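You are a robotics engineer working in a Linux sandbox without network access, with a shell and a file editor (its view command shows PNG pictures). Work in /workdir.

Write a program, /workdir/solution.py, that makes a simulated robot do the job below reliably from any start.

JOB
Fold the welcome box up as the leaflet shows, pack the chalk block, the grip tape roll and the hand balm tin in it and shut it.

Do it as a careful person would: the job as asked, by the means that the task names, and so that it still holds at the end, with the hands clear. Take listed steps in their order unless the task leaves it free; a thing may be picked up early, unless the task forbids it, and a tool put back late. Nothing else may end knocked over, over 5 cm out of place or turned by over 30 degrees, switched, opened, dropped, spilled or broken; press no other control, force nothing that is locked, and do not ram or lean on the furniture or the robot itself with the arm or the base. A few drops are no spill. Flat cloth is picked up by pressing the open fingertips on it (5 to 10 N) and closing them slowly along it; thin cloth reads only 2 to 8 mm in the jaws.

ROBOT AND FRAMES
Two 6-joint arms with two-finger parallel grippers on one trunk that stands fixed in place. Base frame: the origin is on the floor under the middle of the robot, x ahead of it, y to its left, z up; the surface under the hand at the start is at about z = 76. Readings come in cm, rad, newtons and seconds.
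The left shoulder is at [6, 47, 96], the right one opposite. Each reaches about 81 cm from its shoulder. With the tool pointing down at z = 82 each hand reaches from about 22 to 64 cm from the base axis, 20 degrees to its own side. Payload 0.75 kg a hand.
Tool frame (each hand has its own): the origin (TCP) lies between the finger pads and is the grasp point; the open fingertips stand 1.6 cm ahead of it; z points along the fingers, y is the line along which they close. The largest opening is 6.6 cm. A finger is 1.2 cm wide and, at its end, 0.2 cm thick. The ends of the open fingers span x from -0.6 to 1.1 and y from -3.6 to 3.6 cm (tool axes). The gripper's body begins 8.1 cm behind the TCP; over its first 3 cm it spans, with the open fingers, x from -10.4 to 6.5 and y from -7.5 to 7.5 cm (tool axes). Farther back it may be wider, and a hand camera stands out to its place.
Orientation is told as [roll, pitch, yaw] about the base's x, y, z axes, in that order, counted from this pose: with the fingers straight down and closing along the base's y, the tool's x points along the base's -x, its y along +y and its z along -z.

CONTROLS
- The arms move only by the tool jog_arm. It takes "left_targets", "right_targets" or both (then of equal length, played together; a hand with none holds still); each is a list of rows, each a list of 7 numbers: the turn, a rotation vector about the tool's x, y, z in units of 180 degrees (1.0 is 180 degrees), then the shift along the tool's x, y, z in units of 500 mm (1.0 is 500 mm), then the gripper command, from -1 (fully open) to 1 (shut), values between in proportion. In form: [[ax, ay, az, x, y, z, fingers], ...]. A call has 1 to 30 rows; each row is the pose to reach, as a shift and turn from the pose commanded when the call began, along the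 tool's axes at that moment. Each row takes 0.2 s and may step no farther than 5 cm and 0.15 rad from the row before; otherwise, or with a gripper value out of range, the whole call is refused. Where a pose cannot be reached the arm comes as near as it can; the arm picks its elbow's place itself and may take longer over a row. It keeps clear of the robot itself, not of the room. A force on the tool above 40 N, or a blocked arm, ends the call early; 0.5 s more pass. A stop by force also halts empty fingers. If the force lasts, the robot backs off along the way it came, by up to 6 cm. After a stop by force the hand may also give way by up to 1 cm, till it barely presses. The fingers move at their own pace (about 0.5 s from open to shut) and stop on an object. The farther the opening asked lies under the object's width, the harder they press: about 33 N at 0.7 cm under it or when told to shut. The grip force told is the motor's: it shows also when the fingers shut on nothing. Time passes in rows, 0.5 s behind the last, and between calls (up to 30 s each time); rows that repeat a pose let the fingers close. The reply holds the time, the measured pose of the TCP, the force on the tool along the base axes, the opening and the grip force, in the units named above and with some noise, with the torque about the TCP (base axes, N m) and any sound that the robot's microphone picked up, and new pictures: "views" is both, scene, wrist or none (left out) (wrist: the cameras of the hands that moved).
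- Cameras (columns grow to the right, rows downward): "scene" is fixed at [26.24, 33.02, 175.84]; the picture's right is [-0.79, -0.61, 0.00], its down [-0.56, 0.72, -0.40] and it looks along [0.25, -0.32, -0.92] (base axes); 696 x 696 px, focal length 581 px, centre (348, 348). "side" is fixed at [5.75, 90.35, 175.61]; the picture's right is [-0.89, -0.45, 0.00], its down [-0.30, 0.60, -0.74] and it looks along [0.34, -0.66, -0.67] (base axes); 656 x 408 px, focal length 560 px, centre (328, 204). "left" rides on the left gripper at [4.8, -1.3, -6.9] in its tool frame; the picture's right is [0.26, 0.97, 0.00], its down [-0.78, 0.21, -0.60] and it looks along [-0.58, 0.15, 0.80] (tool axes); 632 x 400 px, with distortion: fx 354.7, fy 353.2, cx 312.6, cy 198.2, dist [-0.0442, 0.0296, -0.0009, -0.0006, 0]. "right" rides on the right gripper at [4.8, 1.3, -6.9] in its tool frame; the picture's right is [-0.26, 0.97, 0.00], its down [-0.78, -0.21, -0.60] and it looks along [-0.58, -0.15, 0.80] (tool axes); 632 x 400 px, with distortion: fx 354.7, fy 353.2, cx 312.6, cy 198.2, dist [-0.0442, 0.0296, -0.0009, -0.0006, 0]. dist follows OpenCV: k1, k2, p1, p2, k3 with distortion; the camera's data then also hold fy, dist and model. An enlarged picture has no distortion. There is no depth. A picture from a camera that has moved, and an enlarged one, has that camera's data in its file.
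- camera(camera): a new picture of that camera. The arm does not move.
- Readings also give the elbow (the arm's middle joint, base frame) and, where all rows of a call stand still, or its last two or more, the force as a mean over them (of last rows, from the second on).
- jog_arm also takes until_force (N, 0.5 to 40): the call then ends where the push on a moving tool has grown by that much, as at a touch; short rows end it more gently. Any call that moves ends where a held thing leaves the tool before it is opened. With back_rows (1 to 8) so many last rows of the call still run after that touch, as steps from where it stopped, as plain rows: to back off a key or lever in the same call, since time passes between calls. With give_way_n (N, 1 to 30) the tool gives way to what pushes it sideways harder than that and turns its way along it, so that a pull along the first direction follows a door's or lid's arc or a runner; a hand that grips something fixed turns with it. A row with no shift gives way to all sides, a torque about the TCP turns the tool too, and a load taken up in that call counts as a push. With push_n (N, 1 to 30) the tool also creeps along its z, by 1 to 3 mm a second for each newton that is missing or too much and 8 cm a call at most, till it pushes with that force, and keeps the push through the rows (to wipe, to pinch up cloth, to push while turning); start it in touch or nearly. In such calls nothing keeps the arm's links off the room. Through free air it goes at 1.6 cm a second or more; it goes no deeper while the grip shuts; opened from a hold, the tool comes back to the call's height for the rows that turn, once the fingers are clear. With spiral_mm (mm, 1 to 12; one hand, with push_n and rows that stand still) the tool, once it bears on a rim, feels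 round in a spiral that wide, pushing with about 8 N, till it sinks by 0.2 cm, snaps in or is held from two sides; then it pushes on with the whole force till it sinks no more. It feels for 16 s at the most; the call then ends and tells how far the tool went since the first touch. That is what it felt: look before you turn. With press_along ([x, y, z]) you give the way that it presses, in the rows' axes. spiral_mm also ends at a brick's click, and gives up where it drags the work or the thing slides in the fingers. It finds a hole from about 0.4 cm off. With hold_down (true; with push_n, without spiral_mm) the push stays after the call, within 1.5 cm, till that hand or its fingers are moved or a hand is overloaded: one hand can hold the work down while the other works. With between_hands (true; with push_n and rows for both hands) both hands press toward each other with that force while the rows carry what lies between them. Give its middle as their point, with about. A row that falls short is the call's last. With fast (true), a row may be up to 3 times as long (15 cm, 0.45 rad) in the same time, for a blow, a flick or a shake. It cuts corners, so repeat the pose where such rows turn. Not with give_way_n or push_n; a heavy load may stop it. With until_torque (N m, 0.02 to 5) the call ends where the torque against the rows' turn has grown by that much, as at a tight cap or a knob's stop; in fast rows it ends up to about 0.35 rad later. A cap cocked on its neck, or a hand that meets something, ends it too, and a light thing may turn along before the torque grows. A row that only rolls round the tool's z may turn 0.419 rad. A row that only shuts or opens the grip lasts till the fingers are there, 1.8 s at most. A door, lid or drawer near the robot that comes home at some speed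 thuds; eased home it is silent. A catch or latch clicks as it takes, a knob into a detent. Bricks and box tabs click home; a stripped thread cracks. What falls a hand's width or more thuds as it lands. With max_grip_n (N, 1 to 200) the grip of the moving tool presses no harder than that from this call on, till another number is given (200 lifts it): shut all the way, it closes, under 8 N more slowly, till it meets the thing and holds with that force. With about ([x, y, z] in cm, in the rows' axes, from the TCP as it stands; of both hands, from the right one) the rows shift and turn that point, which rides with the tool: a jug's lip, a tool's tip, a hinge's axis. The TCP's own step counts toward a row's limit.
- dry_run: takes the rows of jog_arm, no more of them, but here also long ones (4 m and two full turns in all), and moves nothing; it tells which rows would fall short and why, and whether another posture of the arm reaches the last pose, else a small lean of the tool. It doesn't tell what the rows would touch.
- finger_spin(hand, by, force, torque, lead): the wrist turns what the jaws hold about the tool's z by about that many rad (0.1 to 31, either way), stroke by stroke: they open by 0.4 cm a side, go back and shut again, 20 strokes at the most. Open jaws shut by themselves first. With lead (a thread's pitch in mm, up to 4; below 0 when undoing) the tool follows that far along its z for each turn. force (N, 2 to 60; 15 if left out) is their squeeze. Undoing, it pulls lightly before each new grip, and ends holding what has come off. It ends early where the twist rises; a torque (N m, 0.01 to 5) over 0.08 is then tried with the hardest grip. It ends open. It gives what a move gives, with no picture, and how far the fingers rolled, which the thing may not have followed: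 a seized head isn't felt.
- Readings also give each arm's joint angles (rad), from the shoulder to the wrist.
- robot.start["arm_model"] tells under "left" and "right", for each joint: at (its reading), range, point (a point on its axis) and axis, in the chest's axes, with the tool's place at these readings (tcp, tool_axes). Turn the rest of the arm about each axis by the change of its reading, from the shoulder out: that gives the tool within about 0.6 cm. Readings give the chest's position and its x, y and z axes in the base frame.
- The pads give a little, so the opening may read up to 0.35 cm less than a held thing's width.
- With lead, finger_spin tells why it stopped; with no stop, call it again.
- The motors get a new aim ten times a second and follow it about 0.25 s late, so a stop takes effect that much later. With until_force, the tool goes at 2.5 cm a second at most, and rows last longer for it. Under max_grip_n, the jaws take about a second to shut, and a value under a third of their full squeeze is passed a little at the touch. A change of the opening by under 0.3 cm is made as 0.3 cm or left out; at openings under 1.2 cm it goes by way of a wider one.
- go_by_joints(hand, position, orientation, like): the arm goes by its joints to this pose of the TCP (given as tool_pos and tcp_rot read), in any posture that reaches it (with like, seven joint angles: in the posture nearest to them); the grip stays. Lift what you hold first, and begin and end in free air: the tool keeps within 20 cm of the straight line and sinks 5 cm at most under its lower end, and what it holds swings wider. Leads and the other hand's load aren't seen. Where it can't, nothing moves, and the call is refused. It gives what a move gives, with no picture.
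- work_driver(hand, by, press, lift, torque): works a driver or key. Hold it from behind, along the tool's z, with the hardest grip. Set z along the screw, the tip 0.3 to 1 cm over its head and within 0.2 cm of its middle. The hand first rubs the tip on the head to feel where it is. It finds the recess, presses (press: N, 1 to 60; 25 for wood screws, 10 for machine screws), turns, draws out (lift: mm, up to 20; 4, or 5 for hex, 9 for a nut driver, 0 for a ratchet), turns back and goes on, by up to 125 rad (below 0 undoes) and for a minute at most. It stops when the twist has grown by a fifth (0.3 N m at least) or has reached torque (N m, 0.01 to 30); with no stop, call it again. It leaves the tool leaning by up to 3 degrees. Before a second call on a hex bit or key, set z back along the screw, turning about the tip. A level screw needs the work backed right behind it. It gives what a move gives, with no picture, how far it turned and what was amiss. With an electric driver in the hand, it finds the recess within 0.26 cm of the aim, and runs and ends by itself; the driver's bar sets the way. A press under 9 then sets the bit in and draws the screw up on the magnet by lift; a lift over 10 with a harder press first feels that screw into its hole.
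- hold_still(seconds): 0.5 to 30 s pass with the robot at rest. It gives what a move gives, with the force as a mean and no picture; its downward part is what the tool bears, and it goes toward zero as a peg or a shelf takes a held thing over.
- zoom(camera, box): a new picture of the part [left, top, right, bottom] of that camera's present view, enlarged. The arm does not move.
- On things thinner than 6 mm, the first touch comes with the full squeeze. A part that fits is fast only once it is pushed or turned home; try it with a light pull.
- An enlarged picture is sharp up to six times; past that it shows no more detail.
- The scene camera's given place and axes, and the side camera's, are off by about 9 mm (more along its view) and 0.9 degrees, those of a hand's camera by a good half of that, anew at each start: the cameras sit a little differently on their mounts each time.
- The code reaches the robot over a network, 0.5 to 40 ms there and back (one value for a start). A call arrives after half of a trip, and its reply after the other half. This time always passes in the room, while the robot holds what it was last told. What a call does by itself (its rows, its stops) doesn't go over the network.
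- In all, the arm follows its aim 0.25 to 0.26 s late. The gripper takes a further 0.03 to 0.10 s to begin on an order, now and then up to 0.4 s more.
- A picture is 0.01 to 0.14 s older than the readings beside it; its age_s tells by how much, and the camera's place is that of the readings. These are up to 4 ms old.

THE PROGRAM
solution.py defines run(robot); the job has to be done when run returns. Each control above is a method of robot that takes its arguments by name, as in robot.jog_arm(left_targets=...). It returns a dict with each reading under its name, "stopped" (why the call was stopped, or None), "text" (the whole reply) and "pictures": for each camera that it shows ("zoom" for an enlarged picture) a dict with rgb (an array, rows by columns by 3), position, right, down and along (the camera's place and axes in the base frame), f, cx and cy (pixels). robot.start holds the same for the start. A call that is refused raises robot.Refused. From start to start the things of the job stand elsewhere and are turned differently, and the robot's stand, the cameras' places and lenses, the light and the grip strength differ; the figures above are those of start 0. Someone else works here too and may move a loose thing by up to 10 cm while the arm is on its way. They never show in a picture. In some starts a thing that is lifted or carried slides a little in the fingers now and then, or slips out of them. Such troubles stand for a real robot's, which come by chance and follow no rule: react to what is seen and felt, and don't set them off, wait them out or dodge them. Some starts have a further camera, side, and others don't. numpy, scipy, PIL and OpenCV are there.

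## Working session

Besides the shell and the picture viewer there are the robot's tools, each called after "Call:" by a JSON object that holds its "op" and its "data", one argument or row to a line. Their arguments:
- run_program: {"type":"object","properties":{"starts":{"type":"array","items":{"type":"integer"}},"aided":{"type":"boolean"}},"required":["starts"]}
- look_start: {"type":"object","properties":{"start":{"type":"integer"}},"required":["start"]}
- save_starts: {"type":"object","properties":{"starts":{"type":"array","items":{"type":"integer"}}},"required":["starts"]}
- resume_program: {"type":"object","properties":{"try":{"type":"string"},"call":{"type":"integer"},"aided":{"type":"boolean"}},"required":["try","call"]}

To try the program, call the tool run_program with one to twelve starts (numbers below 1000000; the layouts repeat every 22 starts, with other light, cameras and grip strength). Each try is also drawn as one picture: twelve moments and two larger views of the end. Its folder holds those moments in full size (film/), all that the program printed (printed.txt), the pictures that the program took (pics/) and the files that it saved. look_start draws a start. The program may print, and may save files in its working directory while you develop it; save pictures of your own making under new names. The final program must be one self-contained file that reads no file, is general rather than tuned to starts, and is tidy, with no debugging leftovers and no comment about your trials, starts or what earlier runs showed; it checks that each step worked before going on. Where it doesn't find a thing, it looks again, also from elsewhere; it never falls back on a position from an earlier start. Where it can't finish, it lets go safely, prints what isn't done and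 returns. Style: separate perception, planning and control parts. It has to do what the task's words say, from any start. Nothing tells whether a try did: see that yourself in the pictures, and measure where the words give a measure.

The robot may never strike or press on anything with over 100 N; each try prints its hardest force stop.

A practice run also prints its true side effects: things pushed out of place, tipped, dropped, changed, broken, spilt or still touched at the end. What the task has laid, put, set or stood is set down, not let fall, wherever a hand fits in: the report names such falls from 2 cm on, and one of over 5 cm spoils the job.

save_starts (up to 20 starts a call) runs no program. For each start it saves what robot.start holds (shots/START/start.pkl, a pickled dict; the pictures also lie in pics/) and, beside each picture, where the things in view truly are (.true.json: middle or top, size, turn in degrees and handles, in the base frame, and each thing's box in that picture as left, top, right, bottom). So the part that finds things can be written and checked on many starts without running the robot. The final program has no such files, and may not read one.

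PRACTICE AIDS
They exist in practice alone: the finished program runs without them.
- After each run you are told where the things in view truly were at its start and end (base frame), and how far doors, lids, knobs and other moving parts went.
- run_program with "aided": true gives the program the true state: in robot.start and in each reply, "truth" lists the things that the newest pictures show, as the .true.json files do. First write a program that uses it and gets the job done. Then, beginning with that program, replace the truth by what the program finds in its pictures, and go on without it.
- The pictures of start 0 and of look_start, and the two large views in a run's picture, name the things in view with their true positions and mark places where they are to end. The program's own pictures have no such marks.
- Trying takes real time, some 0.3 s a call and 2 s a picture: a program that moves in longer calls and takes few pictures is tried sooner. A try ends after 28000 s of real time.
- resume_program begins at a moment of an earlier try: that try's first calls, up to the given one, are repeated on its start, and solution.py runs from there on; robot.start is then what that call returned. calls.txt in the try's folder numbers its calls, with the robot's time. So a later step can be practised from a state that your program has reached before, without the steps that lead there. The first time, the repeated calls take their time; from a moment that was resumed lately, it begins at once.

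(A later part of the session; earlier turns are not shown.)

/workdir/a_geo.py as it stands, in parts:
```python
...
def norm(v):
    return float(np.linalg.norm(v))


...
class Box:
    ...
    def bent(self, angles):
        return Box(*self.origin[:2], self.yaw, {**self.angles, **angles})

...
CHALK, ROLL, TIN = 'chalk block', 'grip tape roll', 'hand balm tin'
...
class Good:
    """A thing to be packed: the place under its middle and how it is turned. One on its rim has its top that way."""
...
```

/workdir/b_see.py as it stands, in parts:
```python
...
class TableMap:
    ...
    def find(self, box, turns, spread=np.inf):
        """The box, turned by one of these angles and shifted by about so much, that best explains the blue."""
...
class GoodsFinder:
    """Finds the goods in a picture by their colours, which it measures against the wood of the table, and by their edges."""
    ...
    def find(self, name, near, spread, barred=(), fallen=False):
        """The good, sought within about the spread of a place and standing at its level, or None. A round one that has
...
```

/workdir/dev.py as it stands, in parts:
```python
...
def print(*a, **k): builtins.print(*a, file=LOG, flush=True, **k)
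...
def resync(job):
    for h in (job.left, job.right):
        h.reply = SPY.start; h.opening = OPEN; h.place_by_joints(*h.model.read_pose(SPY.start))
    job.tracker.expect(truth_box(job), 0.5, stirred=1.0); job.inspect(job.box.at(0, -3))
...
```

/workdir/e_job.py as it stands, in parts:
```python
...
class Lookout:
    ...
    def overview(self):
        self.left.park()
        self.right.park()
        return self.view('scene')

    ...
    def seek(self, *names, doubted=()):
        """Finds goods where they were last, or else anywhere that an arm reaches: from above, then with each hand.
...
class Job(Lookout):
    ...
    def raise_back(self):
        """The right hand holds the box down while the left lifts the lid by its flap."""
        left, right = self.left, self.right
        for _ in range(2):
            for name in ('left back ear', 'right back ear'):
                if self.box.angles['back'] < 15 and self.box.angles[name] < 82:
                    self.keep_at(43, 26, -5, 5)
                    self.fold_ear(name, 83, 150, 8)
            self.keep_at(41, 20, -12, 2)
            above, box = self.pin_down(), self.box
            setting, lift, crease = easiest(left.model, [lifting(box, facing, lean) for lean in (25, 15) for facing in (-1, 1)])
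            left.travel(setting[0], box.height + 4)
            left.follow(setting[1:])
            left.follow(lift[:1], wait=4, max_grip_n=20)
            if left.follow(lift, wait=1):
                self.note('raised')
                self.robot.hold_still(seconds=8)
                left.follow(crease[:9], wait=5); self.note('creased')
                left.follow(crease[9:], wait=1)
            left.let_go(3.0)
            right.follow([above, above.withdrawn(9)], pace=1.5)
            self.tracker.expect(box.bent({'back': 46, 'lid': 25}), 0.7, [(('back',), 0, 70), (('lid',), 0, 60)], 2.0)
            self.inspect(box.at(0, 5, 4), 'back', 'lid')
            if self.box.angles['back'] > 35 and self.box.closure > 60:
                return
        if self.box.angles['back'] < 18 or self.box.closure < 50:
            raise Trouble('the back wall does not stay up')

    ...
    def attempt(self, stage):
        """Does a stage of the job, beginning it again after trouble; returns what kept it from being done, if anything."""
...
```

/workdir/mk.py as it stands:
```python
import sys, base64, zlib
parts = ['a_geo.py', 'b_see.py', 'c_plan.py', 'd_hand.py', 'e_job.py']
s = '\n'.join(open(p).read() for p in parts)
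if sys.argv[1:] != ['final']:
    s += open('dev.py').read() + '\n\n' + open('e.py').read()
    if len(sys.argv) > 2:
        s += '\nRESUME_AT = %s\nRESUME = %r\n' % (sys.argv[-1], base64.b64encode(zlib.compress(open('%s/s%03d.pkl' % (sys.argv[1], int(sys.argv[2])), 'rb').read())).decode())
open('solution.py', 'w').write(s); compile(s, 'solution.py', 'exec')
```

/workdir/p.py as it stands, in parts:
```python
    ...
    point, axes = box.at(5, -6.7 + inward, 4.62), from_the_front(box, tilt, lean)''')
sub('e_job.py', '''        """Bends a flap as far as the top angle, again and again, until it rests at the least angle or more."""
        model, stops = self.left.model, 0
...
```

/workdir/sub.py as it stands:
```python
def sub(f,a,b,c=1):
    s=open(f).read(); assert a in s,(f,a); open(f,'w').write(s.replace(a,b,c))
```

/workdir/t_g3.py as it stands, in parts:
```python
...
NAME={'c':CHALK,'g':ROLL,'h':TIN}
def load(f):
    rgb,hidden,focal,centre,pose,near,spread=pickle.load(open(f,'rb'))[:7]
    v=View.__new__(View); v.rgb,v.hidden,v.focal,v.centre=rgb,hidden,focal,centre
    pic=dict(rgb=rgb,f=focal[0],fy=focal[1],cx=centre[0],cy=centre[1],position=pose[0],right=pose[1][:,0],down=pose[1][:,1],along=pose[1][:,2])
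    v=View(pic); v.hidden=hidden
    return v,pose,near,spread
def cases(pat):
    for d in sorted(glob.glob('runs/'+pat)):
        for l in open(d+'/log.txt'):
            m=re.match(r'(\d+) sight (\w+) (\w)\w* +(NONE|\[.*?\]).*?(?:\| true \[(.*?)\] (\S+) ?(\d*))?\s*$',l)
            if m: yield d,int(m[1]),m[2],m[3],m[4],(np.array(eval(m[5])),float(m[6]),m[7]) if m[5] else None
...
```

```bash
cd /workdir && cat d_hand.py; cat fin.sh c.sh; cat t_g3.py; ls runs | tail -30
```

```text
# ----------------------------------------------------------------------------------------------
# Control: moving one arm
# ----------------------------------------------------------------------------------------------

class Hand:
    """Moves the fingertips along steps, leading each joint by its sag, its dead band and its load."""

    def __init__(self, robot, name):
        self.robot, self.name, self.reply = robot, name, robot.start
        self.model = ArmModel(name, robot.start)
        self.q = self.model.read_joints(self.reply)
        self.aim, self.band, self.force, self.opening = None, np.zeros(6), np.zeros(3), OPEN
        self.jarred, self.parked, self.clicks = False, False, 0

    @property
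    def gap(self):
        return self.reply[self.name + '_grip_width']

    @property
    def squeeze(self):
        return self.reply[self.name + '_gripper_force']

    @property
    def meant(self):
        return Step(*self.model.tip(self.q), self.opening, self.force)

    @property
    def actual(self):
        return Step(*self.model.tip(self.model.read_joints(self.reply)), self.opening)

    @property
    def lag(self):
        return self.actual.tip - self.meant.tip

    def adopt(self, aim):
        """The robot now aims at this pose, and is where its readings say."""
        self.aim, self.q, self.force = aim, self.model.read_joints(self.reply), np.zeros(3)
        sag, band = self.model.slack(self.q)
        aimed = self.model.nominal_joints(*aim, near=self.q)
        self.band = np.zeros(6) if aimed is None else np.clip((aimed - self.q - sag) / band, -1, 1)

    def place_by_joints(self, tcp, axes):
        """Goes to a pose as the readings tell it, which also settles where the robot aims."""
        orientation = Rotation.from_matrix(axes @ DOWN).as_euler('xyz')
        self.reply = self.robot.go_by_joints(hand=self.name, position=tcp.tolist(), orientation=orientation.tolist())
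        self.adopt((tcp, axes))
        self.jarred = False

    def rows(self, steps, pace):
        """For each row: the pose to aim at, the opening, and the joints, dead bands and force that go with it."""
        model, rows = self.model, []
        last, q, band, force = self.meant, self.q, self.band, self.force
        for step in steps:
            twist = turn_vector(last.axes.T @ step.axes)
            count = math.ceil(max(norm(step.tip - last.tip) / pace, norm(twist) / min(0.11, 0.02 + pace / 10),
                                  norm(step.force - last.force) / 6, 1e-3))
            opening = last.opening if step.opening is None else step.opening
            for share in np.arange(1, count + 1) / count:
                new = model.joints(last.tip + share * (step.tip - last.tip), last.axes @ turn(share * twist), q)
                if new is None:
                    raise Trouble('the %s arm cannot reach' % self.name)
                push = last.force + share * (step.force - last.force)
                sag, width = model.slack(new)
                lead = model.wind_up(new, push)
                swung = np.clip(band + (new - q + 0.1 * (lead - model.wind_up(new, force))) / 4e-4, -1, 1)
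                if np.abs((swung - band) * width).max() > 0.012:
                    aim = q + model.slack(q)[0] + width * swung + model.wind_up(q, force)
                    rows.append((model.nominal(aim), rows[-1][1] if rows else self.opening, q, swung, force))
                q, band, force = new, swung, push
                rows.append((model.nominal(q + sag + width * band + lead), opening, q, band, force))
            last = step.using(opening)
        return rows

    def follow(self, steps, pace=1.0, wait=0, **options):
        """Plays the steps, about so many cm a row, then waits so many rows; tells whether nothing stopped them."""
        rows = self.rows(steps, pace)
        rows += rows[-1:] * wait
        for first in range(0, len(rows), 30):
            batch, (tcp, axes) = rows[first:first + 30], self.aim
            targets = [[*(turn_vector(axes.T @ to_axes) / np.pi).tolist(), *((to - tcp) @ axes / 50).tolist(),
                        float(np.clip(1 - 2 * opening / OPEN, -1, 1))] for (to, to_axes), opening, *_ in batch]
            self.reply = self.robot.jog_arm(**{self.name + '_targets': targets}, views='none', **options)
            self.aim, self.opening, self.q, self.band, self.force = batch[-1]
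            self.parked, self.clicks = False, self.clicks + self.reply['text'].count('click')
            if 'out of reach' in self.reply['text']:
                self.place_by_joints(*self.model.read_pose(self.reply))
                raise Trouble('the %s arm cannot reach' % self.name)
            if self.reply['stopped']:
                self.opening = self.opening if self.squeeze > 10 else self.gap
                q = self.model.read_joints(self.reply)
                self.adopt(self.model.nominal(q + self.model.slack(q)[0] * ('held thing' in self.reply['stopped'])))
                self.jarred = True
                return False
        return True

    def settle(self, step, most=1.2):
        """Leads the last step further, by so many cm at most, until the fingertips are as low as it asks."""
        lead = 0.0
        for _ in range(4):
            short = self.actual.tip[2] - step.tip[2]
            if short < 0.1 or lead >= most:
                return
            lead = min(lead + short, most)
            self.follow([Step(step.tip - lead * UP, step.axes, step.opening, step.force)], pace=0.4, wait=1)

    def grip(self, opening, wait=3, **options):
        return self.follow([self.meant.using(opening)], wait=wait, **options)

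    def let_go(self, opening, distance=6.0):
        """Eases off, opens, and draws the fingers out along their length, even if a stop comes between."""
        here = self.actual
        eased = here.shifted((0.2 + abs(here.axes[2, 1]) * (opening - self.gap) / 2) * UP)
        for _ in range(4):
            if self.follow([eased, eased.using(opening)], wait=1) and self.follow(
                    [self.within_reach(eased.withdrawn(distance, opening))], pace=1.5):
                return
        raise Trouble('the %s hand is stuck' % self.name)

    def within_reach(self, step):
        """The step, drawn towards the shoulder by up to 10 cm if the arm needs that."""
        for _ in range(20):
            if ease(self.model, [step]) < 0:
                step = step.shifted(-0.5 * unit((step.tip - self.model.shoulder) * [1, 1, 0]))
        return step

    def way_to(self, goal, height):
        """Steps up to a height, across with the wrist turning the way that its joints allow, and down to the goal."""
        start = self.meant.using(force=np.zeros(3))
        end = self.model.joints(goal.tip, goal.axes)
        if end is None:
            raise Trouble('the %s arm cannot reach' % self.name)
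        first, last = start.tip + UP * max(height - start.tip[2], 0), goal.tip + UP * max(height - goal.tip[2], 0)
        steps = [Step(first, start.axes)]
        count = math.ceil(max(np.abs(end - self.q).max() / 0.3, norm(last - first) / 10, 1))
        for share in np.arange(1, count + 1) / count:
            tip, axes = self.model.tip(self.q + share * (end - self.q))
            tip[2] = first[2] + share * (last[2] - first[2])
            steps.append(Step(tip, axes, goal.opening))
        return [self.within_reach(step) for step in steps] + [goal]

    def travel(self, goal, height=TABLE + 9, **options):
        height = max(height, TABLE + 24) if self.parked else height
        if self.jarred:
            self.follow(self.way_to(goal, height)[:1], pace=2.0, wait=1)
            self.place_by_joints(*self.aim)
        return self.follow(self.way_to(goal, height), pace=3.5, **options)

    def park(self):
        """Rises, and goes to the side, out of the other arm's way and out of the scene camera's."""
        if not self.parked:
            if self.aim is not None and self.actual.tip[2] < TABLE + 24:
                self.follow(self.way_to(self.meant, TABLE + 25)[:1], pace=3.0)
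            self.place_by_joints(np.array([25.0, -72 * self.model.side, 106]), about(UP, -45 * self.model.side) @ DOWN)
            self.parked = True
#!/bin/bash
# fin.sh RUN : one line a start
for d in runs/$1_start*; do L=$d/log.txt; echo "${d#runs/} $(grep STAGE $L | awk '{printf "%s ", $4}')| F$(grep -c FAIL $L) T$(grep -c TROUBLE $L) S$(grep -c 'limit at' $L) tucks $(grep -c 'note lid 62' $L) rolls $(grep -c 'note held' $L) clicks $(grep -o click $L | wc -l) | $(grep ' see ' $L | tail -1 | grep -o 'back=[0-9?]*\|lid=[0-9?]*\|flap=[0-9?]*\|| true' | tr '\n' ' ')$(grep -h 'Stopped\|Error' $L | cut -c1-80)"; done
#!/bin/bash
# c.sh RUN_START [from-pattern] : compact log
sed -n "/${2:-.}/,\$p" runs/$1/log.txt | sed 's/ front=89 top=88 inner=92 / /; s/[lr]s=[0-9]* \?//g; s/[lr][fb]e=[0-9]* \?//g; s/[lr]w=[0-9?]* \?//g; s/front=[0-9]* \?//' | grep -v "${X:-zzz}" | cut -c1-${W:-140} | head -${N:-40}
import pickle,sys,glob,re,time
exec(''.join(open(f).read() for f in('a_geo.py','b_see.py')))
np.set_printoptions(precision=2,suppress=True,linewidth=200)
NAME={'c':CHALK,'g':ROLL,'h':TIN}
def load(f):
    rgb,hidden,focal,centre,pose,near,spread=pickle.load(open(f,'rb'))[:7]
    v=View.__new__(View); v.rgb,v.hidden,v.focal,v.centre=rgb,hidden,focal,centre
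    pic=dict(rgb=rgb,f=focal[0],fy=focal[1],cx=centre[0],cy=centre[1],position=pose[0],right=pose[1][:,0],down=pose[1][:,1],along=pose[1][:,2])
    v=View(pic); v.hidden=hidden
    return v,pose,near,spread
def cases(pat):
    for d in sorted(glob.glob('runs/'+pat)):
        for l in open(d+'/log.txt'):
            m=re.match(r'(\d+) sight (\w+) (\w)\w* +(NONE|\[.*?\]).*?(?:\| true \[(.*?)\] (\S+) ?(\d*))?\s*$',l)
            if m: yield d,int(m[1]),m[2],m[3],m[4],(np.array(eval(m[5])),float(m[6]),m[7]) if m[5] else None
if __name__=='__main__':
    ims=[]
    for d,n,cam,k,old,true in cases(sys.argv[1]):
        if len(sys.argv)>2 and not eval(sys.argv[2]): continue
        v,pose,near,spread=load('%s/g%03d%s.pkl'%(d,n,k)); F=GoodsFinder(v,pose); S=[]; sh=F.sharpened
        def spy(g): r=sh(g); S.append('%s%.2f%s'%('R' if g.on_rim else 'L',r[0],'' if F.plausible(r[1]) else 'x')); return r
        F.sharpened=spy; t=time.time(); g=F.find(NAME[k],near,spread,(),True)
        print(d[5:],n,cam,k,'old',old,'new',*((g.place,'%.0f'%g.yaw,'RIM'*g.on_rim) if g else ('NONE',)),*S,'|',*(true or ()),'%.1fs'%(time.time()-t))
072_start14
073_start14
074_start22
074_start27
074_start29
074_start30
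074_start32
074_start33
074_start34
074_start37
074_start38
074_start39
074_start40
074_start43
075_start45
075_start46
075_start47
075_start48
075_start49
075_start50
075_start53
075_start55
075_start57
075_start58
075_start63
075_start64
076_start53
077_start53
078_start53
079_start53
```

```bash
cd /workdir && cat a_geo.py
```

```text
"""Fold the welcome box, pack the chalk block, the grip tape roll and the hand balm tin, and shut it."""
import contextlib
import itertools
import math

import cv2
import numpy as np
from scipy.spatial.transform import Rotation

# ----------------------------------------------------------------------------------------------
# Geometry (cm, degrees unless a name says otherwise)
# ----------------------------------------------------------------------------------------------

UP = np.array([0.0, 0.0, 1.0])
TABLE = 76.0
CARD = 0.3


class Trouble(Exception):
    """A step can't be done."""


def sind(a):
    return math.sin(math.radians(a))


def cosd(a):
    return math.cos(math.radians(a))


def atan2d(y, x):
    return math.degrees(math.atan2(y, x))


def wrap(a):
    return (a + 180) % 360 - 180


def norm(v):
    return float(np.linalg.norm(v))


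def unit(v):
    return np.asarray(v, float) / norm(v)


def heading(a):
    return np.array([cosd(a), sind(a), 0.0])


def turn(vector):
    return cv2.Rodrigues(np.array(vector, float))[0]


def turn_vector(matrix):
    return Rotation.from_matrix(matrix).as_rotvec()


def about(axis, degrees):
    return turn(np.asarray(axis, float) * math.radians(degrees))


def axes_from(z, x):
    z = unit(z)
    x = unit(np.asarray(x, float) - z * (z @ x))
    return np.column_stack([x, np.cross(z, x), z])


def within(polygon, points):
    """Which of the points lie inside the polygon."""
    a = np.asarray(polygon, float)
    b = np.roll(a, -1, 0)
    x, y = points[:, :1], points[:, 1:2]
    rise = np.where(b[:, 1] == a[:, 1], 1.0, b[:, 1] - a[:, 1])
    crossed = ((a[:, 1] > y) != (b[:, 1] > y)) & (x < a[:, 0] + (y - a[:, 1]) * (b[:, 0] - a[:, 0]) / rise)
    return crossed.sum(1) % 2 == 1


# ----------------------------------------------------------------------------------------------
# Model of the box: x to its right, y towards the lid, the origin under the middle of the base
# ----------------------------------------------------------------------------------------------

def mirrored(half):
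    return half + [(-x, y) for x, y in reversed(half)]


def blank_pattern():
    """name: (parent, middle of its crease, the way outward, outline), as the blank lies flat."""
    panels = {
        'base': (None, None, None, mirrored([(8.65, -7.16), (8.65, 7.16)])),
        'front': ('base', (0, -7.16), (0, -1), mirrored([(8.8, -7.16), (8.8, -11.47)])),
        'top': ('front', (0, -11.47), (0, -1), mirrored([(8.4, -11.47), (8.4, -12.14)])),
        'inner': ('top', (0, -12.14), (0, -1), mirrored(
            [(8.4, -12.14), (8.1, -16.22), (6.5, -16.22), (6.33, -16.52), (3.2, -16.52), (3.05, -16.22)])),
        'back': ('base', (0, 7.16), (0, 1), mirrored([(8.65, 7.16), (8.65, 11.47)])),
        'lid': ('back', (0, 11.47), (0, 1), mirrored([(8.3, 11.47), (8.3, 24.8)])),
        'flap': ('lid', (0, 24.8), (0, 1), mirrored([(7.73, 24.8), (6.58, 28.26)])),
    }
    right = {
        'side': ('base', (8.65, 0), (1, 0), [(8.65, -6.9), (12.96, -6.9), (12.96, 6.9), (8.65, 6.9)]),
        'front ear': ('side', (10.9, -6.83), (0, -1),
                      [(9.0, -6.83), (9.0, -12.39), (11.77, -12.39), (12.78, -10.4), (12.78, -6.83)]),
        'back ear': ('side', (10.9, 6.83), (0, 1),
                     [(9.0, 6.83), (9.0, 11.85), (11.8, 11.85), (12.78, 9.85), (12.78, 6.83)]),
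        'wing': ('lid', (8.22, 19), (1, 0), [(8.22, 24.05), (11.73, 22.75), (11.73, 15.9), (11.02, 14.55),
                                            (10.33, 13.46), (9.66, 12.73), (8.95, 12.23), (8.22, 12.1)]),
    }
    for side, s in (('left ', -1), ('right ', 1)):
        for name, (parent, (hx, hy), (ox, oy), outline) in right.items():
            parent = side + parent if parent == 'side' else parent
            panels[side + name] = (parent, (s * hx, hy), (s * ox, oy), [(s * x, y) for x, y in outline])
    return panels


PANELS = blank_pattern()
FLAPS = [name for name in PANELS if name != 'base']


def lineage(name):
    """The flaps whose creases carry this panel, itself included."""
    return [] if name == 'base' else lineage(PANELS[name][0]) + [name]


def carried_by(flaps):
    return [name for name in PANELS if set(flaps) & set(lineage(name))]


class Box:
    """Where the blank lies and how far each crease is bent (0 is flat, 90 is done)."""

    def __init__(self, x, y, yaw, angles=None):
        self.origin, self.yaw = np.array([x, y, TABLE]), float(yaw)
        self.axes = about(UP, yaw)
        self.angles = {**dict.fromkeys(FLAPS, 0.0), **(angles or {})}
        self._placings = {'base': (self.axes, self.origin)}

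    @property
    def height(self):
        return max(self.on(name, x, y)[2] for name, panel in PANELS.items() for x, y in panel[3]) + CARD / 2

    @property
    def closure(self):
        """How far the lid has turned: 180 is shut."""
        return self.angles['back'] + self.angles['lid']

    def bent(self, angles):
        return Box(*self.origin[:2], self.yaw, {**self.angles, **angles})

    def moved(self, x, y, yaw):
        return Box(x, y, yaw, self.angles)

    def at(self, x, y, z=0.0):
        return self.origin + self.axes @ np.array([x, y, z], float)

    def placing(self, name):
        """The rotation and the shift that take a point of the flat pattern into the base frame."""
        if name not in self._placings:
            parent, crease, outward, _ = PANELS[name]
            axes, shift = self.placing(parent)
            fold = about([outward[1], -outward[0], 0], self.angles[name])
            pivot = np.array([*crease, CARD / 2])
            self._placings[name] = axes @ fold, shift + axes @ (pivot - fold @ pivot)
        return self._placings[name]

    def on(self, name, x, y, z=CARD / 2):
        axes, shift = self.placing(name)
        return shift + axes @ np.array([x, y, z], float)

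    def crease(self, name):
        """A flap's crease: its middle, its axis, and the way that the flap points when it is unbent."""
        parent, crease, outward, _ = PANELS[name]
        axes, _ = self.placing(parent)
        return self.on(parent, *crease), axes @ [outward[1], -outward[0], 0], axes @ [*outward, 0]


# ----------------------------------------------------------------------------------------------
# Model of the goods
# ----------------------------------------------------------------------------------------------

CHALK, ROLL, TIN = 'chalk block', 'grip tape roll', 'hand balm tin'
BOARD = 0.9


def circle(radius):
    return [(radius * cosd(a), radius * sind(a)) for a in range(0, 360, 15)]


class Good:
    """A thing to be packed: the place under its middle and how it is turned. One on its rim has its top that way."""

    SHAPES = {CHALK: (mirrored([(2.5, -2.0), (2.5, 2.0)]), 2.8), ROLL: (circle(2.25), 2.5), TIN: (circle(2.35), 2.4)}

    def __init__(self, name, x, y, z, yaw=0.0, on_rim=False):
        self.name, self.place, self.yaw, self.on_rim = name, np.array([x, y, z], float), yaw, on_rim

    @property
    def round(self):
        return self.name != CHALK and not self.on_rim

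    def moved(self, shift, degrees=0.0):
        return Good(self.name, *self.place + shift, self.yaw + degrees, self.on_rim)

    @property
    def corners(self):
        outline, height = self.SHAPES[self.name]
        corners = np.array([(x, y, z) for z in (0, height) for x, y in outline])
        if self.on_rim:
            corners = (corners - height / 2 * UP) @ about([0, 1, 0], 90).T + corners[:, 0].max() * UP
        return corners @ about(UP, self.yaw).T + self.place


# ----------------------------------------------------------------------------------------------
# Model of an arm. A pose is that of the point between the fingertips, where they truly are.
# ----------------------------------------------------------------------------------------------

DOWN = np.diag([-1.0, 1.0, -1.0])
TIP = np.array([0.27, 0.0, 1.6])
OPEN = 6.6


def spin_y(a):
    c, s = math.cos(a), math.sin(a)
    return np.array([[c, 0, s], [0, 1, 0], [-s, 0, c]])


def spin_z(a):
    c, s = math.cos(a), math.sin(a)
    return np.array([[c, -s, 0], [s, c, 0], [0, 0, 1]])


def picture_pose(picture):
    left, _, right = np.linalg.svd(np.column_stack([picture['right'], picture['down'], picture['along']]))
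    return np.array(picture['position'], float), left @ right


class ArmModel:
    """Kinematics of one arm, with the errors of its joint zeros, of its foot and of its camera mount."""

    UPPER, KINK, FORE, HAND = math.hypot(30, 6), math.atan2(6, 30), 30.0, 20.0
    STIFFNESS = np.array([77.0, 130.0, 300.0, 50.0, 60.0, 40.0])  # N m / rad
    WORK = np.array([42.0, 10.0, TABLE])

    def __init__(self, hand, start):
        given = start['arm_model'][hand]
        self.hand, self.side = hand, -1 if hand == 'left' else 1
        self.shoulder = np.array([6.0, -47.0 * self.side, 96.0])
        self.range = np.delete(np.array(given['range'], float), 2, 0)
        self.error = np.zeros(18)
        tcp, axes = self.read_pose(start)
        place, view = picture_pose(start['pictures'][hand])
        self.mount = axes.T @ (place - tcp), axes.T @ view

    def read_pose(self, reply):
        axes = Rotation.from_euler('xyz', reply[self.hand + '_tcp_rot']).as_matrix() @ DOWN
        return np.array(reply[self.hand + '_tool_pos'], float), axes

    def read_joints(self, reply):
        told = np.delete(np.array(reply[self.hand + '_joint angles'], float), 2)
        finer = self.nominal_joints(*self.read_pose(reply), near=told)
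        return finer if finer is not None and np.abs(finer - told).max() < 0.01 else told

    def picture_joints(self, picture, reply):
        """The joints at the moment of a picture, which was taken at about these readings."""
        place, view = picture_pose(picture)
        axes, near = view @ self.mount[1].T, self.read_joints(reply)
        finer = self.nominal_joints(place - axes @ self.mount[0], axes, near)
        return near if finer is None else finer

    def nominal(self, q):
        swing = spin_z(self.side * q[0])
        fore = swing @ spin_y(q[1] + q[2])
        axes = fore @ spin_z(self.side * q[3]) @ spin_y(q[4]) @ spin_z(self.side * q[5])
        elbow = self.shoulder + self.UPPER * (swing @ spin_y(q[1] + self.KINK))[:, 2]
        return elbow + self.FORE * fore[:, 2] + self.HAND * axes[:, 2], axes

    def nominal_joints(self, tcp, axes, near=None):
        wrist = tcp - self.HAND * axes[:, 2] - self.shoulder
        bend = (wrist @ wrist - self.UPPER ** 2 - self.FORE ** 2) / (2 * self.UPPER * self.FORE)
        if abs(bend) > 1:
            return None
        swing, elbow = math.atan2(wrist[1], wrist[0]), math.acos(bend)
        lift = (math.atan2(math.hypot(*wrist[:2]), wrist[2])
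                - math.atan2(self.FORE * math.sin(elbow), self.UPPER + self.FORE * math.cos(elbow)))
        m = (spin_z(swing) @ spin_y(lift + elbow)).T @ axes
        q = np.array([self.side * swing, lift - self.KINK, elbow + self.KINK, self.side * math.atan2(m[1, 2], m[0, 2]),
                      math.acos(np.clip(m[2, 2], -1, 1)), self.side * math.atan2(m[2, 1], -m[2, 0])])
        return q if near is None else near + (q - near + np.pi) % (2 * np.pi) - np.pi

    def tool(self, q, error=None):
        error = self.error if error is None else error
        tcp, axes = self.nominal(q + error[:6])
        foot = turn(error[9:12])
        return foot @ (tcp - self.WORK) + self.WORK + error[6:9], foot @ axes

    def tip(self, q):
        tcp, axes = self.tool(q)
        return tcp + axes @ TIP, axes

    def camera(self, q, error):
        tcp, axes = self.tool(q, error)
        return tcp + axes @ (self.mount[0] + error[12:15]), axes @ self.mount[1] @ turn(error[15:18])

    def joints(self, tip, axes, near=None):
        """The readings at which the fingertips truly have this pose, or None."""
        foot = turn(self.error[9:12]).T
        tcp = foot @ (tip - axes @ TIP - self.WORK - self.error[6:9]) + self.WORK
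        q = self.nominal_joints(tcp, foot @ axes, None if near is None else near + self.error[:6])
        return None if q is None else q - self.error[:6]

    def margin(self, q):
        """How far the nearest joint is from its end, or the elbow from straight (rad)."""
        if q is None:
            return -1.0
        return min((q - self.range[:, 0]).min(), (self.range[:, 1] - q).min(), q[2] - self.KINK - 0.2, q[4] - 0.1)

    def slack(self, q):
        """How far each joint sags under the arm's weight, and the half width of its dead band (rad)."""
        along = self.nominal(q)[1][:, 2] @ heading(math.degrees(self.side * q[0]))
        fore = math.sin(q[1] + q[2]) + 0.35 * along
        upper = 0.55 * math.sin(q[1] + self.KINK) + 0.45 * fore
        return (np.array([0, 0.0018 - 0.0348 * upper, -0.0038 - 0.0022 * fore, 0, 0, 0]),
                np.array([0.0026, 0.0064 + 0.0175 * upper, 0.0089 - 0.0013 * fore, 0.0031, 0.0041, 0.0028]))

    def jacobian(self, q):
        """The fingertips' shift (cm) for each joint's turn (rad)."""
        def tip(joints):
            tcp, axes = self.nominal(joints)
            return tcp + axes @ TIP
        return np.column_stack([(tip(q + step) - tip(q)) / 1e-4 for step in 1e-4 * np.eye(6)])

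    def wind_up(self, q, force):
        """How far the joints' aims have to lead for the fingertips to push with this force (N)."""
        return self.jacobian(q).T @ force / 100 / self.STIFFNESS if np.any(force) else np.zeros(6)
```

```bash
cd /workdir && python3 - <<'E'
from sub import sub
sub('e_job.py',"box.bent({'back': 46, 'lid': 25}), 0.7,","box.bent({'back': 46, 'lid': 25, 'flap': 47}), 0.7,")
E
grep -n "sight" runs/075_start57/log.txt | head -30; ls runs/075_start57/g6*; grep -n "sight\|note\|>>" runs/075_start50/log.txt | sed -n '/ 56[0-9] /,$p;' | tail -40 | cut -c1-170
```

```text
463:624 sight scene chalk [31.95 -0.03 76.9 ] 99 box [ -4.7  -21.42] | true [27.3, -16.8, 78.3] 82.0 
464:624 sight scene grip  [29.81 -7.92 76.9 ] 0 box [ -5.15 -29.59] | true [29.2, -8.0, 78.1] 78.0 
465:624 sight scene hand  [31.87  0.51 76.9 ] 0 box [ -4.89 -20.91] | true [31.1, 0.8, 78.1] 78.0 
466:627 sight left chalk NONE | true [27.3, -16.8, 78.3] 82.0 
467:630 sight scene chalk [32.2   0.08 76.9 ] 128 box [ -4.48 -21.26] | true [27.3, -16.8, 78.3] 82.0 
468:633 sight left chalk NONE | true [27.3, -16.8, 78.3] 82.0 
469:636 sight scene chalk [31.72 -0.1  76.9 ] 83 box [ -4.91 -21.54] | true [27.3, -16.8, 78.3] 82.0 
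470:639 sight left chalk [29.91 -6.18 76.45] 83 box [ -5.41 -27.86] | true [27.3, -16.8, 78.3] 82.0 
471:642 sight scene chalk [32.27  0.07 76.45] 136 box [ -4.41 -21.26] | true [27.3, -16.8, 78.3] 82.0 
472:645 sight left chalk NONE | true [27.3, -16.8, 78.3] 82.0 
473:648 sight scene chalk [32.25  0.01 76.45] 128 box [ -4.42 -21.32] | true [27.3, -16.8, 78.3] 82.0 
474:651 sight left chalk NONE | true [27.3, -16.8, 78.3] 82.0 
475:654 sight scene chalk [32.27  0.07 76.45] 136 box [ -4.41 -21.26] | true [27.3, -16.8, 78.3] 82.0 
476:657 sight left chalk NONE | true [27.3, -16.8, 78.3] 82.0 
477:660 sight scene chalk [32.35  0.07 76.45] 136 box [ -4.33 -21.24] | true [27.3, -16.8, 78.3] 82.0 
478:663 sight left chalk NONE | true [27.3, -16.8, 78.3] 82.0 
479:666 sight scene chalk [32.27  0.07 76.45] 136 box [ -4.41 -21.26] | true [27.3, -16.8, 78.3] 82.0 
480:669 sight left chalk NONE | true [27.3, -16.8, 78.3] 82.0 
481:672 sight scene chalk [32.27  0.07 76.45] 134 box [ -4.41 -21.26] | true [27.3, -16.8, 78.3] 82.0 
484:678 sight scene chalk [32.35  0.07 76.45] 136 box [ -4.31 -21.27] | true [27.3, -16.8, 78.3] 82.0 
485:678 sight scene grip  [29.81 -7.92 76.9 ] 0 box [ -5.1  -29.62] | true [29.2, -8.0, 78.1] 78.0 
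486:678 sight scene hand  [31.87  0.51 76.9 ] 0 box [ -4.87 -20.94] | true [31.1, 0.8, 78.1] 78.0 
487:681 sight left chalk NONE | true [27.3, -16.8, 78.3] 82.0 
488:684 sight scene chalk [32.1  -0.05 76.45] 115 box [ -4.53 -21.44] | true [27.3, -16.8, 78.3] 82.0 
489:687 sight left chalk NONE | true [27.3, -16.8, 78.3] 82.0 
490:690 sight scene chalk [32.27 -0.01 76.45] 126 box [ -4.37 -21.36] | true [27.3, -16.8, 78.3] 82.0 
491:693 sight left chalk NONE | true [27.3, -16.8, 78.3] 82.0 
492:696 sight scene chalk [32.45  0.58 76.45] 10 box [ -4.31 -20.75] | true [27.3, -16.8, 78.3] 82.0 
493:699 sight left chalk NONE | true [27.3, -16.8, 78.3] 82.0 
494:702 sight scene chalk [32.31  0.08 76.45] 135 box [ -4.35 -21.27] | true [27.3, -16.8, 78.3] 82.0 
runs/075_start57/g624c.jpg
runs/075_start57/g624c.pkl
runs/075_start57/g624g.jpg
runs/075_start57/g624g.pkl
runs/075_start57/g624h.jpg
runs/075_start57/g624h.pkl
runs/075_start57/g627c.jpg
runs/075_start57/g627c.pkl
runs/075_start57/g630c.jpg
runs/075_start57/g630c.pkl
runs/075_start57/g633c.jpg
runs/075_start57/g633c.pkl
runs/075_start57/g636c.jpg
runs/075_start57/g636c.pkl
runs/075_start57/g639c.jpg
runs/075_start57/g639c.pkl
runs/075_start57/g642c.jpg
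runs/075_start57/g642c.pkl
runs/075_start57/g645c.jpg
runs/075_start57/g645c.pkl
runs/075_start57/g648c.jpg
runs/075_start57/g648c.pkl
runs/075_start57/g651c.jpg
runs/075_start57/g651c.pkl
runs/075_start57/g654c.jpg
runs/075_start57/g654c.pkl
runs/075_start57/g657c.jpg
runs/075_start57/g657c.pkl
runs/075_start57/g660c.jpg
runs/075_start57/g660c.pkl
runs/075_start57/g663c.jpg
runs/075_start57/g663c.pkl
runs/075_start57/g666c.jpg
runs/075_start57/g666c.pkl
runs/075_start57/g669c.jpg
runs/075_start57/g669c.pkl
runs/075_start57/g672c.jpg
runs/075_start57/g672c.pkl
runs/075_start57/g678c.jpg
runs/075_start57/g678c.pkl
runs/075_start57/g678g.jpg
runs/075_start57/g678g.pkl
runs/075_start57/g678h.jpg
runs/075_start57/g678h.pkl
runs/075_start57/g681c.jpg
runs/075_start57/g681c.pkl
runs/075_start57/g684c.jpg
runs/075_start57/g684c.pkl
runs/075_start57/g687c.jpg
runs/075_start57/g687c.pkl
runs/075_start57/g690c.jpg
runs/075_start57/g690c.pkl
runs/075_start57/g693c.jpg
runs/075_start57/g693c.pkl
runs/075_start57/g696c.jpg
runs/075_start57/g696c.pkl
runs/075_start57/g699c.jpg
runs/075_start57/g699c.pkl
```

```bash
cd /workdir && cat > t_g4.py <<'E'
from t_g3 import *
import glob
bad=0
for f in sorted(glob.glob('runs/07[145]_start*/log.txt')):
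    d=f[:-8]
    first=[c for c in cases(d[5:]) if c[2]=='scene'][:3]
    if len(first)<3: continue
    got={}
    out=[]
    for k in 'hgc':
        c=[c for c in first if c[3]==k]
        if not c: continue
        c=c[0]
        v,pose,near,spread=load('%s/g%03d%s.pkl'%(d,c[1],k)); F=GoodsFinder(v,pose)
        g=F.find(NAME[k],near,spread,[o.place for o in got.values()],False)
        if g: got[k]=g
        out.append('%s %s'%(k,'NONE' if not g else '%.1f'%norm(g.place[:2]-c[5][0][:2]) if c[5] else '?'))
    print(d[5:],*out)
E
timeout 500 python3 t_g4.py; ./c.sh 075_start50 "STAGE pack_all" | head -50; N=40 ./c.sh 075_start50 "^585" | head -30
```

```text
071_start1 h 0.4 g 0.3 c 0.2
071_start13 h 1.3 g 0.8 c 1.0
071_start14 h 0.8 g 0.6 c 0.5
071_start19 h 0.6 g 0.6 c 0.4
071_start2 h 1.0 g 0.9 c 0.8
071_start20 h 0.5 g 0.5 c 0.4
071_start3 h 0.6 g 0.4 c 0.5
071_start4 h 0.2 g 0.3 c 0.5
071_start5 h 0.3 g 0.2 c 0.2
071_start6 h 1.5 g 1.1 c 0.9
071_start9 h 0.8 g 0.8 c 0.6
074_start22 h 1.1 g 1.0 c 0.9
074_start29 h 0.3 g 0.2 c 0.1
074_start30 h 0.3 g 0.7 c 0.6
074_start32 h 0.3 g 0.3 c 0.4
074_start33 h 0.6 g 0.6 c 0.6
074_start34 h 0.9 g 0.9 c 0.8
074_start37 h 0.3 g 0.3 c 0.2
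074_start38 h 0.6 g 0.7 c 0.6
074_start39 h 0.1 g 0.3 c 0.3
074_start40 h 0.9 g 0.6 c 0.8
074_start43 h 0.7 g 0.4 c 0.6
075_start45 h 0.2 g 0.1 c 0.2
075_start46 h 1.1 g 0.8 c 0.7
075_start47 h 0.2 g 0.3 c 0.3
075_start48 h 0.3 g 0.5 c 0.4
075_start49 h 0.6 g 0.4 c 0.6
075_start50 h 0.6 g 0.7 c 0.6
075_start55 h 0.6 g 0.7 c 0.8
075_start57 h 0.8 g 0.6 c 0.6
075_start58 h 0.4 g 0.2 c 0.3
075_start63 h 0.5 g 0.5 c 0.4
075_start64 h 0.6 g 0.4 c 0.4
== STAGE pack_all 513 t1292
516 sight scene chalk [ 28.47 -10.67  76.9 ] -11 box [ -7.18 -32.83] | true [28.1, -11.1, 78.3] -10.0 
516 sight scene grip  [ 37.25 -12.83  76.9 ] 0 box [  1.84 -33.46] | true [36.8, -13.3, 78.1] -14.0 
516 sight scene hand  [ 45.79 -14.97  76.9 ] 0 box [ 10.62 -34.11] | true [45.5, -15.5, 78.1] -14.0 
519 sight left chalk [ 28.34 -10.67  76.9 ] -10 box [ -7.3  -32.85] | true [28.1, -11.1, 78.3] -10.0 
   520 l lag [ 0.17 -0.14  0.09] F [0.6, -3.2, 3.4] w 6.59 gf 0.1
   521 l lag [ 0.19 -0.15  0.04] F [-3.7, 13.6, 3.2] w 3.92 gf 14.6
522 note taken [41.0, 19.9, 76.1] -10.0 0 top=86 inner=93 
   524 l lag [-0.07  0.13  0.26] F [-6.7, 2.4, 17.2] w 3.92 gf 15.0
   525 l lag [-0.    0.13  0.39] F [-6.6, 3.1, 18.7] w 3.92 gf 14.8
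   526 l lag [0.06 0.11 0.37] F [-8.3, 5.0, 17.8] w 3.92 gf 14.8
527 note laid [41.0, 19.9, 76.1] -10.0 0 back=47 inner=93 top=86 lid=22 
   528 l lag [-0.05  0.23 -0.06] F [-2.3, 2.6, 9.9] w 4.93 gf 0.0
   529 l lag [0.02 0.16 0.01] F [6.5, -5.5, -7.8] w 4.93 gf 0.1
   530 l lag [0.03 0.01 0.02] F [8.0, -6.1, -5.8] w 4.93 gf 0.0
532 t1331 see left ok [182 193] [41.2 20.4 -9.8] back=47 lid=22 flap=49 | true [41.0, 19.9] -10.0  flap=48 lid=22 top=86 inner=93 back=47
533 sight left chalk [41.47 23.48 76.3 ] -10 box [-0.28  3.05] | true [41.3, 23.0, 77.7] -10.0 
538 sight right grip  [ 37.21 -12.91  76.9 ] 0 box [  1.74 -33.53] | true [36.8, -13.3, 78.1] -14.0 
   539 r lag [0.12 0.02 0.14] F [-7.6, -7.4, 4.4] w 6.59 gf 0.0
   540 r lag [0.19 0.08 0.12] F [-5.3, -2.2, 2.4] w 4.46 gf 15.0
541 note taken [41.0, 19.9, 76.1] -10.0 0 top=86 inner=93 
   543 r lag [-0.21 -0.26  0.1 ] F [-6.4, -10.1, 11.6] w 4.46 gf 14.4
544 note laid [41.0, 19.9, 76.1] -10.0 0 top=86 inner=93 back=47
   545 r lag [-0.28 -0.34 -0.54] F [-3.4, -5.8, 7.3] w 5.44 gf 0.2
   546 r lag [-0.   -0.04 -0.2 ] F [-0.9, -2.1, 2.2] w 5.47 gf 0.5
   547 r lag [0.03 0.04 0.09] F [-0.1, 0.3, -6.5] w 5.44 gf 0.0
552 sight left grip  [32.69 -0.28 76.  ] 0 box [ -4.87 -21.86] | true [32.3, -0.7, 77.2] -32.0 
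   553 l lag [ 0.01 -0.05  0.12] F [-6.6, 11.1, 4.0] w 6.59 gf 0.0
   554 l lag [ 0.08 -0.21  0.12] F [-5.1, 8.0, 3.3] w 4.5 gf 14.7
555 note taken [41.0, 19.9, 76.1] -10.0 0 top=86 inner=93 back=47
   557 l lag [-0.11  0.1   0.08] F [-1.4, 0.6, 11.4] w 4.54 gf 14.9
558 note laid [41.0, 19.9, 76.1] -10.0 0 inner=93 top=86 back=47 
   559 l lag [-0.27  0.26 -0.52] F [0.7, -0.1, 5.2] w 5.51 gf 0.1
   560 l lag [-0.04  0.14 -0.25] F [2.5, -4.0, 3.0] w 5.54 gf 0.2
   561 l lag [ 0.01 -0.08  0.14] F [-1.5, 1.0, -7.7] w 5.51 gf 0.1
563 t1394 see left ok [203 209] [41.2 20.4 -9.9] back=47 lid=22 flap=49 | true [41.0, 19.9] -10.0  flap=48 lid=22 top=86 inner=93 back=47
564 sight left grip  [45.22 18.55 76.3 ] 0 box [ 4.26 -1.15] | true [45.0, 18.0, 77.5] 18.0 
569 sight right hand  [ 45.91 -15.05  76.9 ] 0 box [ 10.69 -34.13] | true [45.5, -15.5, 78.1] -14.0 
   570 r lag [ 0.07 -0.01  0.11] F [-8.9, -7.3, 4.2] w 6.55 gf 0.0
   571 r lag [0.3  0.09 0.19] F [-2.0, -0.7, 4.2] w 4.54 gf 15.2
```

```bash
cd /workdir && N=22 W=170 ./c.sh 075_start50 "^   571 r"; sed -n '588,600p' runs/075_start50/calls.txt | cut -c1-120; ls runs/075_start50/s5[6-9]*.pkl runs/075_start50/s6*.pkl
```

```text
   571 r lag [0.3  0.09 0.19] F [-2.0, -0.7, 4.2] w 4.54 gf 15.2
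572 note taken [41.0, 19.9, 76.1] -10.0 0 top=86 inner=93 
   574 r lag [-0.08 -0.01  0.23] F [-0.5, -0.5, 13.5] w 4.54 gf 14.6
   575 r lag [-0.03  0.04  0.47] F [-1.5, -3.0, 13.5] w 4.54 gf 14.1
   576 r lag [0.02 0.14 0.7 ] F [-1.2, -2.2, 15.6] w 4.54 gf 15.0
   577 r lag [0.07 0.18 0.81] F [-1.8, -2.3, 16.3] w 4.54 gf 14.8
   578 r lag [0.1  0.24 0.89] F [0.1, -0.7, 15.7] w 4.54 gf 15.2
579 note laid [41.0, 19.9, 76.1] -10.0 0 top=86 inner=93 back=47
   580 r lag [0.04 0.07 0.27] F [-5.7, -10.5, 11.4] w 5.54 gf 0.1
   581 r lag [-0.03  0.   -0.04] F [8.7, 14.7, -6.4] w 5.54 gf 0.0
   582 r lag [-0.08 -0.06 -0.14] F [5.6, 9.4, -5.9] w 5.54 gf 0.0
587 sight left hand  [32.87  0.14 76.  ] 0 box [ -4.75 -21.4 ] | true [32.5, -0.3, 77.2] -23.0 
   588 l lag [-0.11 -0.02  0.04] F [-7.1, 12.8, 3.3] w 6.59 gf 0.0
   589 l lag [-0.02 -0.24  0.13] F [-0.4, 4.1, 3.9] w 4.57 gf 14.1
590 note taken [41.0, 19.9, 76.1] -10.0 0 top=86 inner=93 back=47
  >> 591 stopped in row 6 (left hand): the held thing left the tool; the commanded pose is now the measured one
   592 l lag [ 0.01 -0.22  0.07] F [-3.3, 5.9, -4.7] w 6.55 gf 0.0
   593 l lag [-0.14 -0.28 -0.75] F [1.9, -4.1, -6.0] w 6.55 gf 0.1
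596 sight scene hand  NONE | true [35.3, 1.6, 78.3] -55.0 86
599 sight right hand  NONE | true [35.3, 1.6, 78.3] -55.0 86
604 sight left hand  NONE | true [35.3, 1.6, 78.3] -55.0 86
609 sight right hand  NONE | true [35.3, 1.6, 78.3] -55.0 86
588 1442.7 s jog_arm
589 1445.4 s jog_arm
590 1445.4 s camera
591 1447.1 s jog_arm
592 1448.6 s jog_arm
593 1450.5 s jog_arm
594 1452.1 s jog_arm
595 1455.0 s go_by_joints
596 1455.0 s camera
597 1461.7 s jog_arm
598 1463.2 s jog_arm
599 1463.2 s camera
600 1464.4 s jog_arm
runs/075_start50/s563.pkl
runs/075_start50/s623.pkl
runs/075_start50/s653.pkl
```

```bash
cd /workdir && cat > e.py <<'E'
LAX = True
def trial(job):
    resync(job)
    job.fallen.add(TIN); job.goods[TIN] = Good(TIN, 34.5, 10, 76.15)
    job.seek(TIN)
    print(job.attempt(job.pack_all), job.attempt(job.shut)); overview(job)
E
python3 mk.py runs/075_start50 563 593
```

```text
(no output)
```

Call:
{"op": "resume_program", "data": {
  "try": "075_start50",
  "call": 593,
  "aided": true
}}

```text
start 50: the program ran to its end; ended at 2462 s after 472 calls; force stops 0; side effects: hand balm tin was let fall 4 cm into its place; picture: runs/080_start50/film.png
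truly, at the start (base frame, cm): welcome box middle [41.5, 14.4, 76.1], turned -57.0 degrees; chalk block middle [28.1, -11.1, 78.3], turned -10.0 degrees; welcome box inside top [41.6, 14.5, 76.3], turned -57.0 degrees; grip tape roll middle [36.8, -13.3, 78.1], turned -14.0 degrees; hand balm tin middle [45.5, -15.5, 78.1], turned -14.0 degrees; welcome box front wall middle [33.6, 9.3, 76.1], turned to -0.0 degrees (shut 90.0, open 0.0); welcome box wall top middle [31.5, 8.0, 76.1], turned to 0.0 degrees (shut 90.0, open 0.0); welcome box inner wall middle [29.5, 6.6, 76.1], turned to 0.0 degrees (shut 90.0, open 0.0); welcome box left front ear middle [27.6, 18.3, 76.1], turned to -0.0 degrees (shut 90.0, open 0.0); welcome box left side middle [35.6, 23.5, 76.1], turned to -0.0 degrees (shut 90.0, open 0.0); welcome box right front ear middle [39.3, 0.1, 76.1], turned to 0.0 degrees (shut 90.0, open 0.0); welcome box right side middle [47.3, 5.3, 76.1], turned to 0.0 degrees (shut 90.0, open 0.0); welcome box back wall middle [49.3, 19.4, 76.1], turned to -0.0 degrees (shut 90.0, open 0.0); welcome box left back ear middle [43.4, 28.4, 76.1], turned to 0.0 degrees (shut 90.0, open 0.0); welcome box right back ear middle [55.1, 10.3, 76.1], turned to 0.0 degrees (shut 90.0, open 0.0); goods board middle [36.8, -13.3, 76.4], turned -14.0 degrees
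truly, at the end (base frame, cm): welcome box middle [41.0, 19.7, 76.1], turned -10.0 degrees; chalk block middle [41.4, 22.8, 77.7], turned -10.0 degrees; welcome box inside top [41.1, 19.8, 76.3], turned -10.0 degrees; grip tape roll middle [45.0, 17.7, 77.5], turned 18.0 degrees; hand balm tin middle [38.6, 3.7, 77.2], turned -100.0 degrees; welcome box left lid wing middle [33.0, 21.6, 78.6], turned to 87.5 degrees (shut 90.0, open 0.0); welcome box left side middle [32.5, 21.2, 78.3], turned to 89.5 degrees (shut 90.0, open 0.0); welcome box left back ear middle [36.2, 27.5, 78.3], turned to 89.3 degrees (shut 90.0, open 0.0); welcome box lid middle [41.2, 20.3, 80.2], turned to 94.7 degrees (shut 90.0, open 0.0); welcome box back wall middle [42.4, 26.8, 78.3], turned to 87.4 degrees (shut 90.0, open 0.0); welcome box left front ear middle [33.9, 14.0, 78.3], turned to 89.5 degrees (shut 90.0, open 0.0); welcome box wall top middle [39.8, 12.9, 80.5], turned to 87.3 degrees (shut 90.0, open 0.0); welcome box lid flap middle [39.9, 13.7, 78.2], turned to 84.9 degrees (shut 90.0, open 0.0); welcome box inner wall middle [39.9, 13.3, 78.4], turned to 91.7 degrees (shut 90.0, open 0.0); welcome box front wall middle [39.7, 12.6, 78.3], turned to 89.3 degrees (shut 90.0, open 0.0); welcome box right back ear middle [48.4, 25.3, 78.3], turned to 89.7 degrees (shut 90.0, open 0.0)
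truly, parts that move: welcome box front wall turns from 90 (shut) to 0 (open) degrees: -0 at the start, -0.3 to 93.6 on the way, 89.3 at the end; welcome box wall top turns from 90 (shut) to 0 (open) degrees: 0 at the start, 0 to 159.6 on the way, 87.3 at the end; welcome box inner wall turns from 90 (shut) to 0 (open) degrees: 0 at the start, -1.3 to 108.7 on the way, 91.7 at the end; welcome box left front ear turns from 90 (shut) to 0 (open) degrees: -0 at the start, -10.5 to 136.5 on the way, 89.5 at the end; welcome box left side turns from 90 (shut) to 0 (open) degrees: -0 at the start, -0 to 139.4 on the way, 89.5 at the end; welcome box right front ear turns from 90 (shut) to 0 (open) degrees: 0 at the start, -16.2 to 130 on the way, 89.5 at the end; welcome box right side turns from 90 (shut) to 0 (open) degrees: 0 at the start, 0 to 141.8 on the way, 89.5 at the end; welcome box back wall turns from 90 (shut) to 0 (open) degrees: -0 at the start, -1.2 to 90.6 on the way, 87.4 at the end
```

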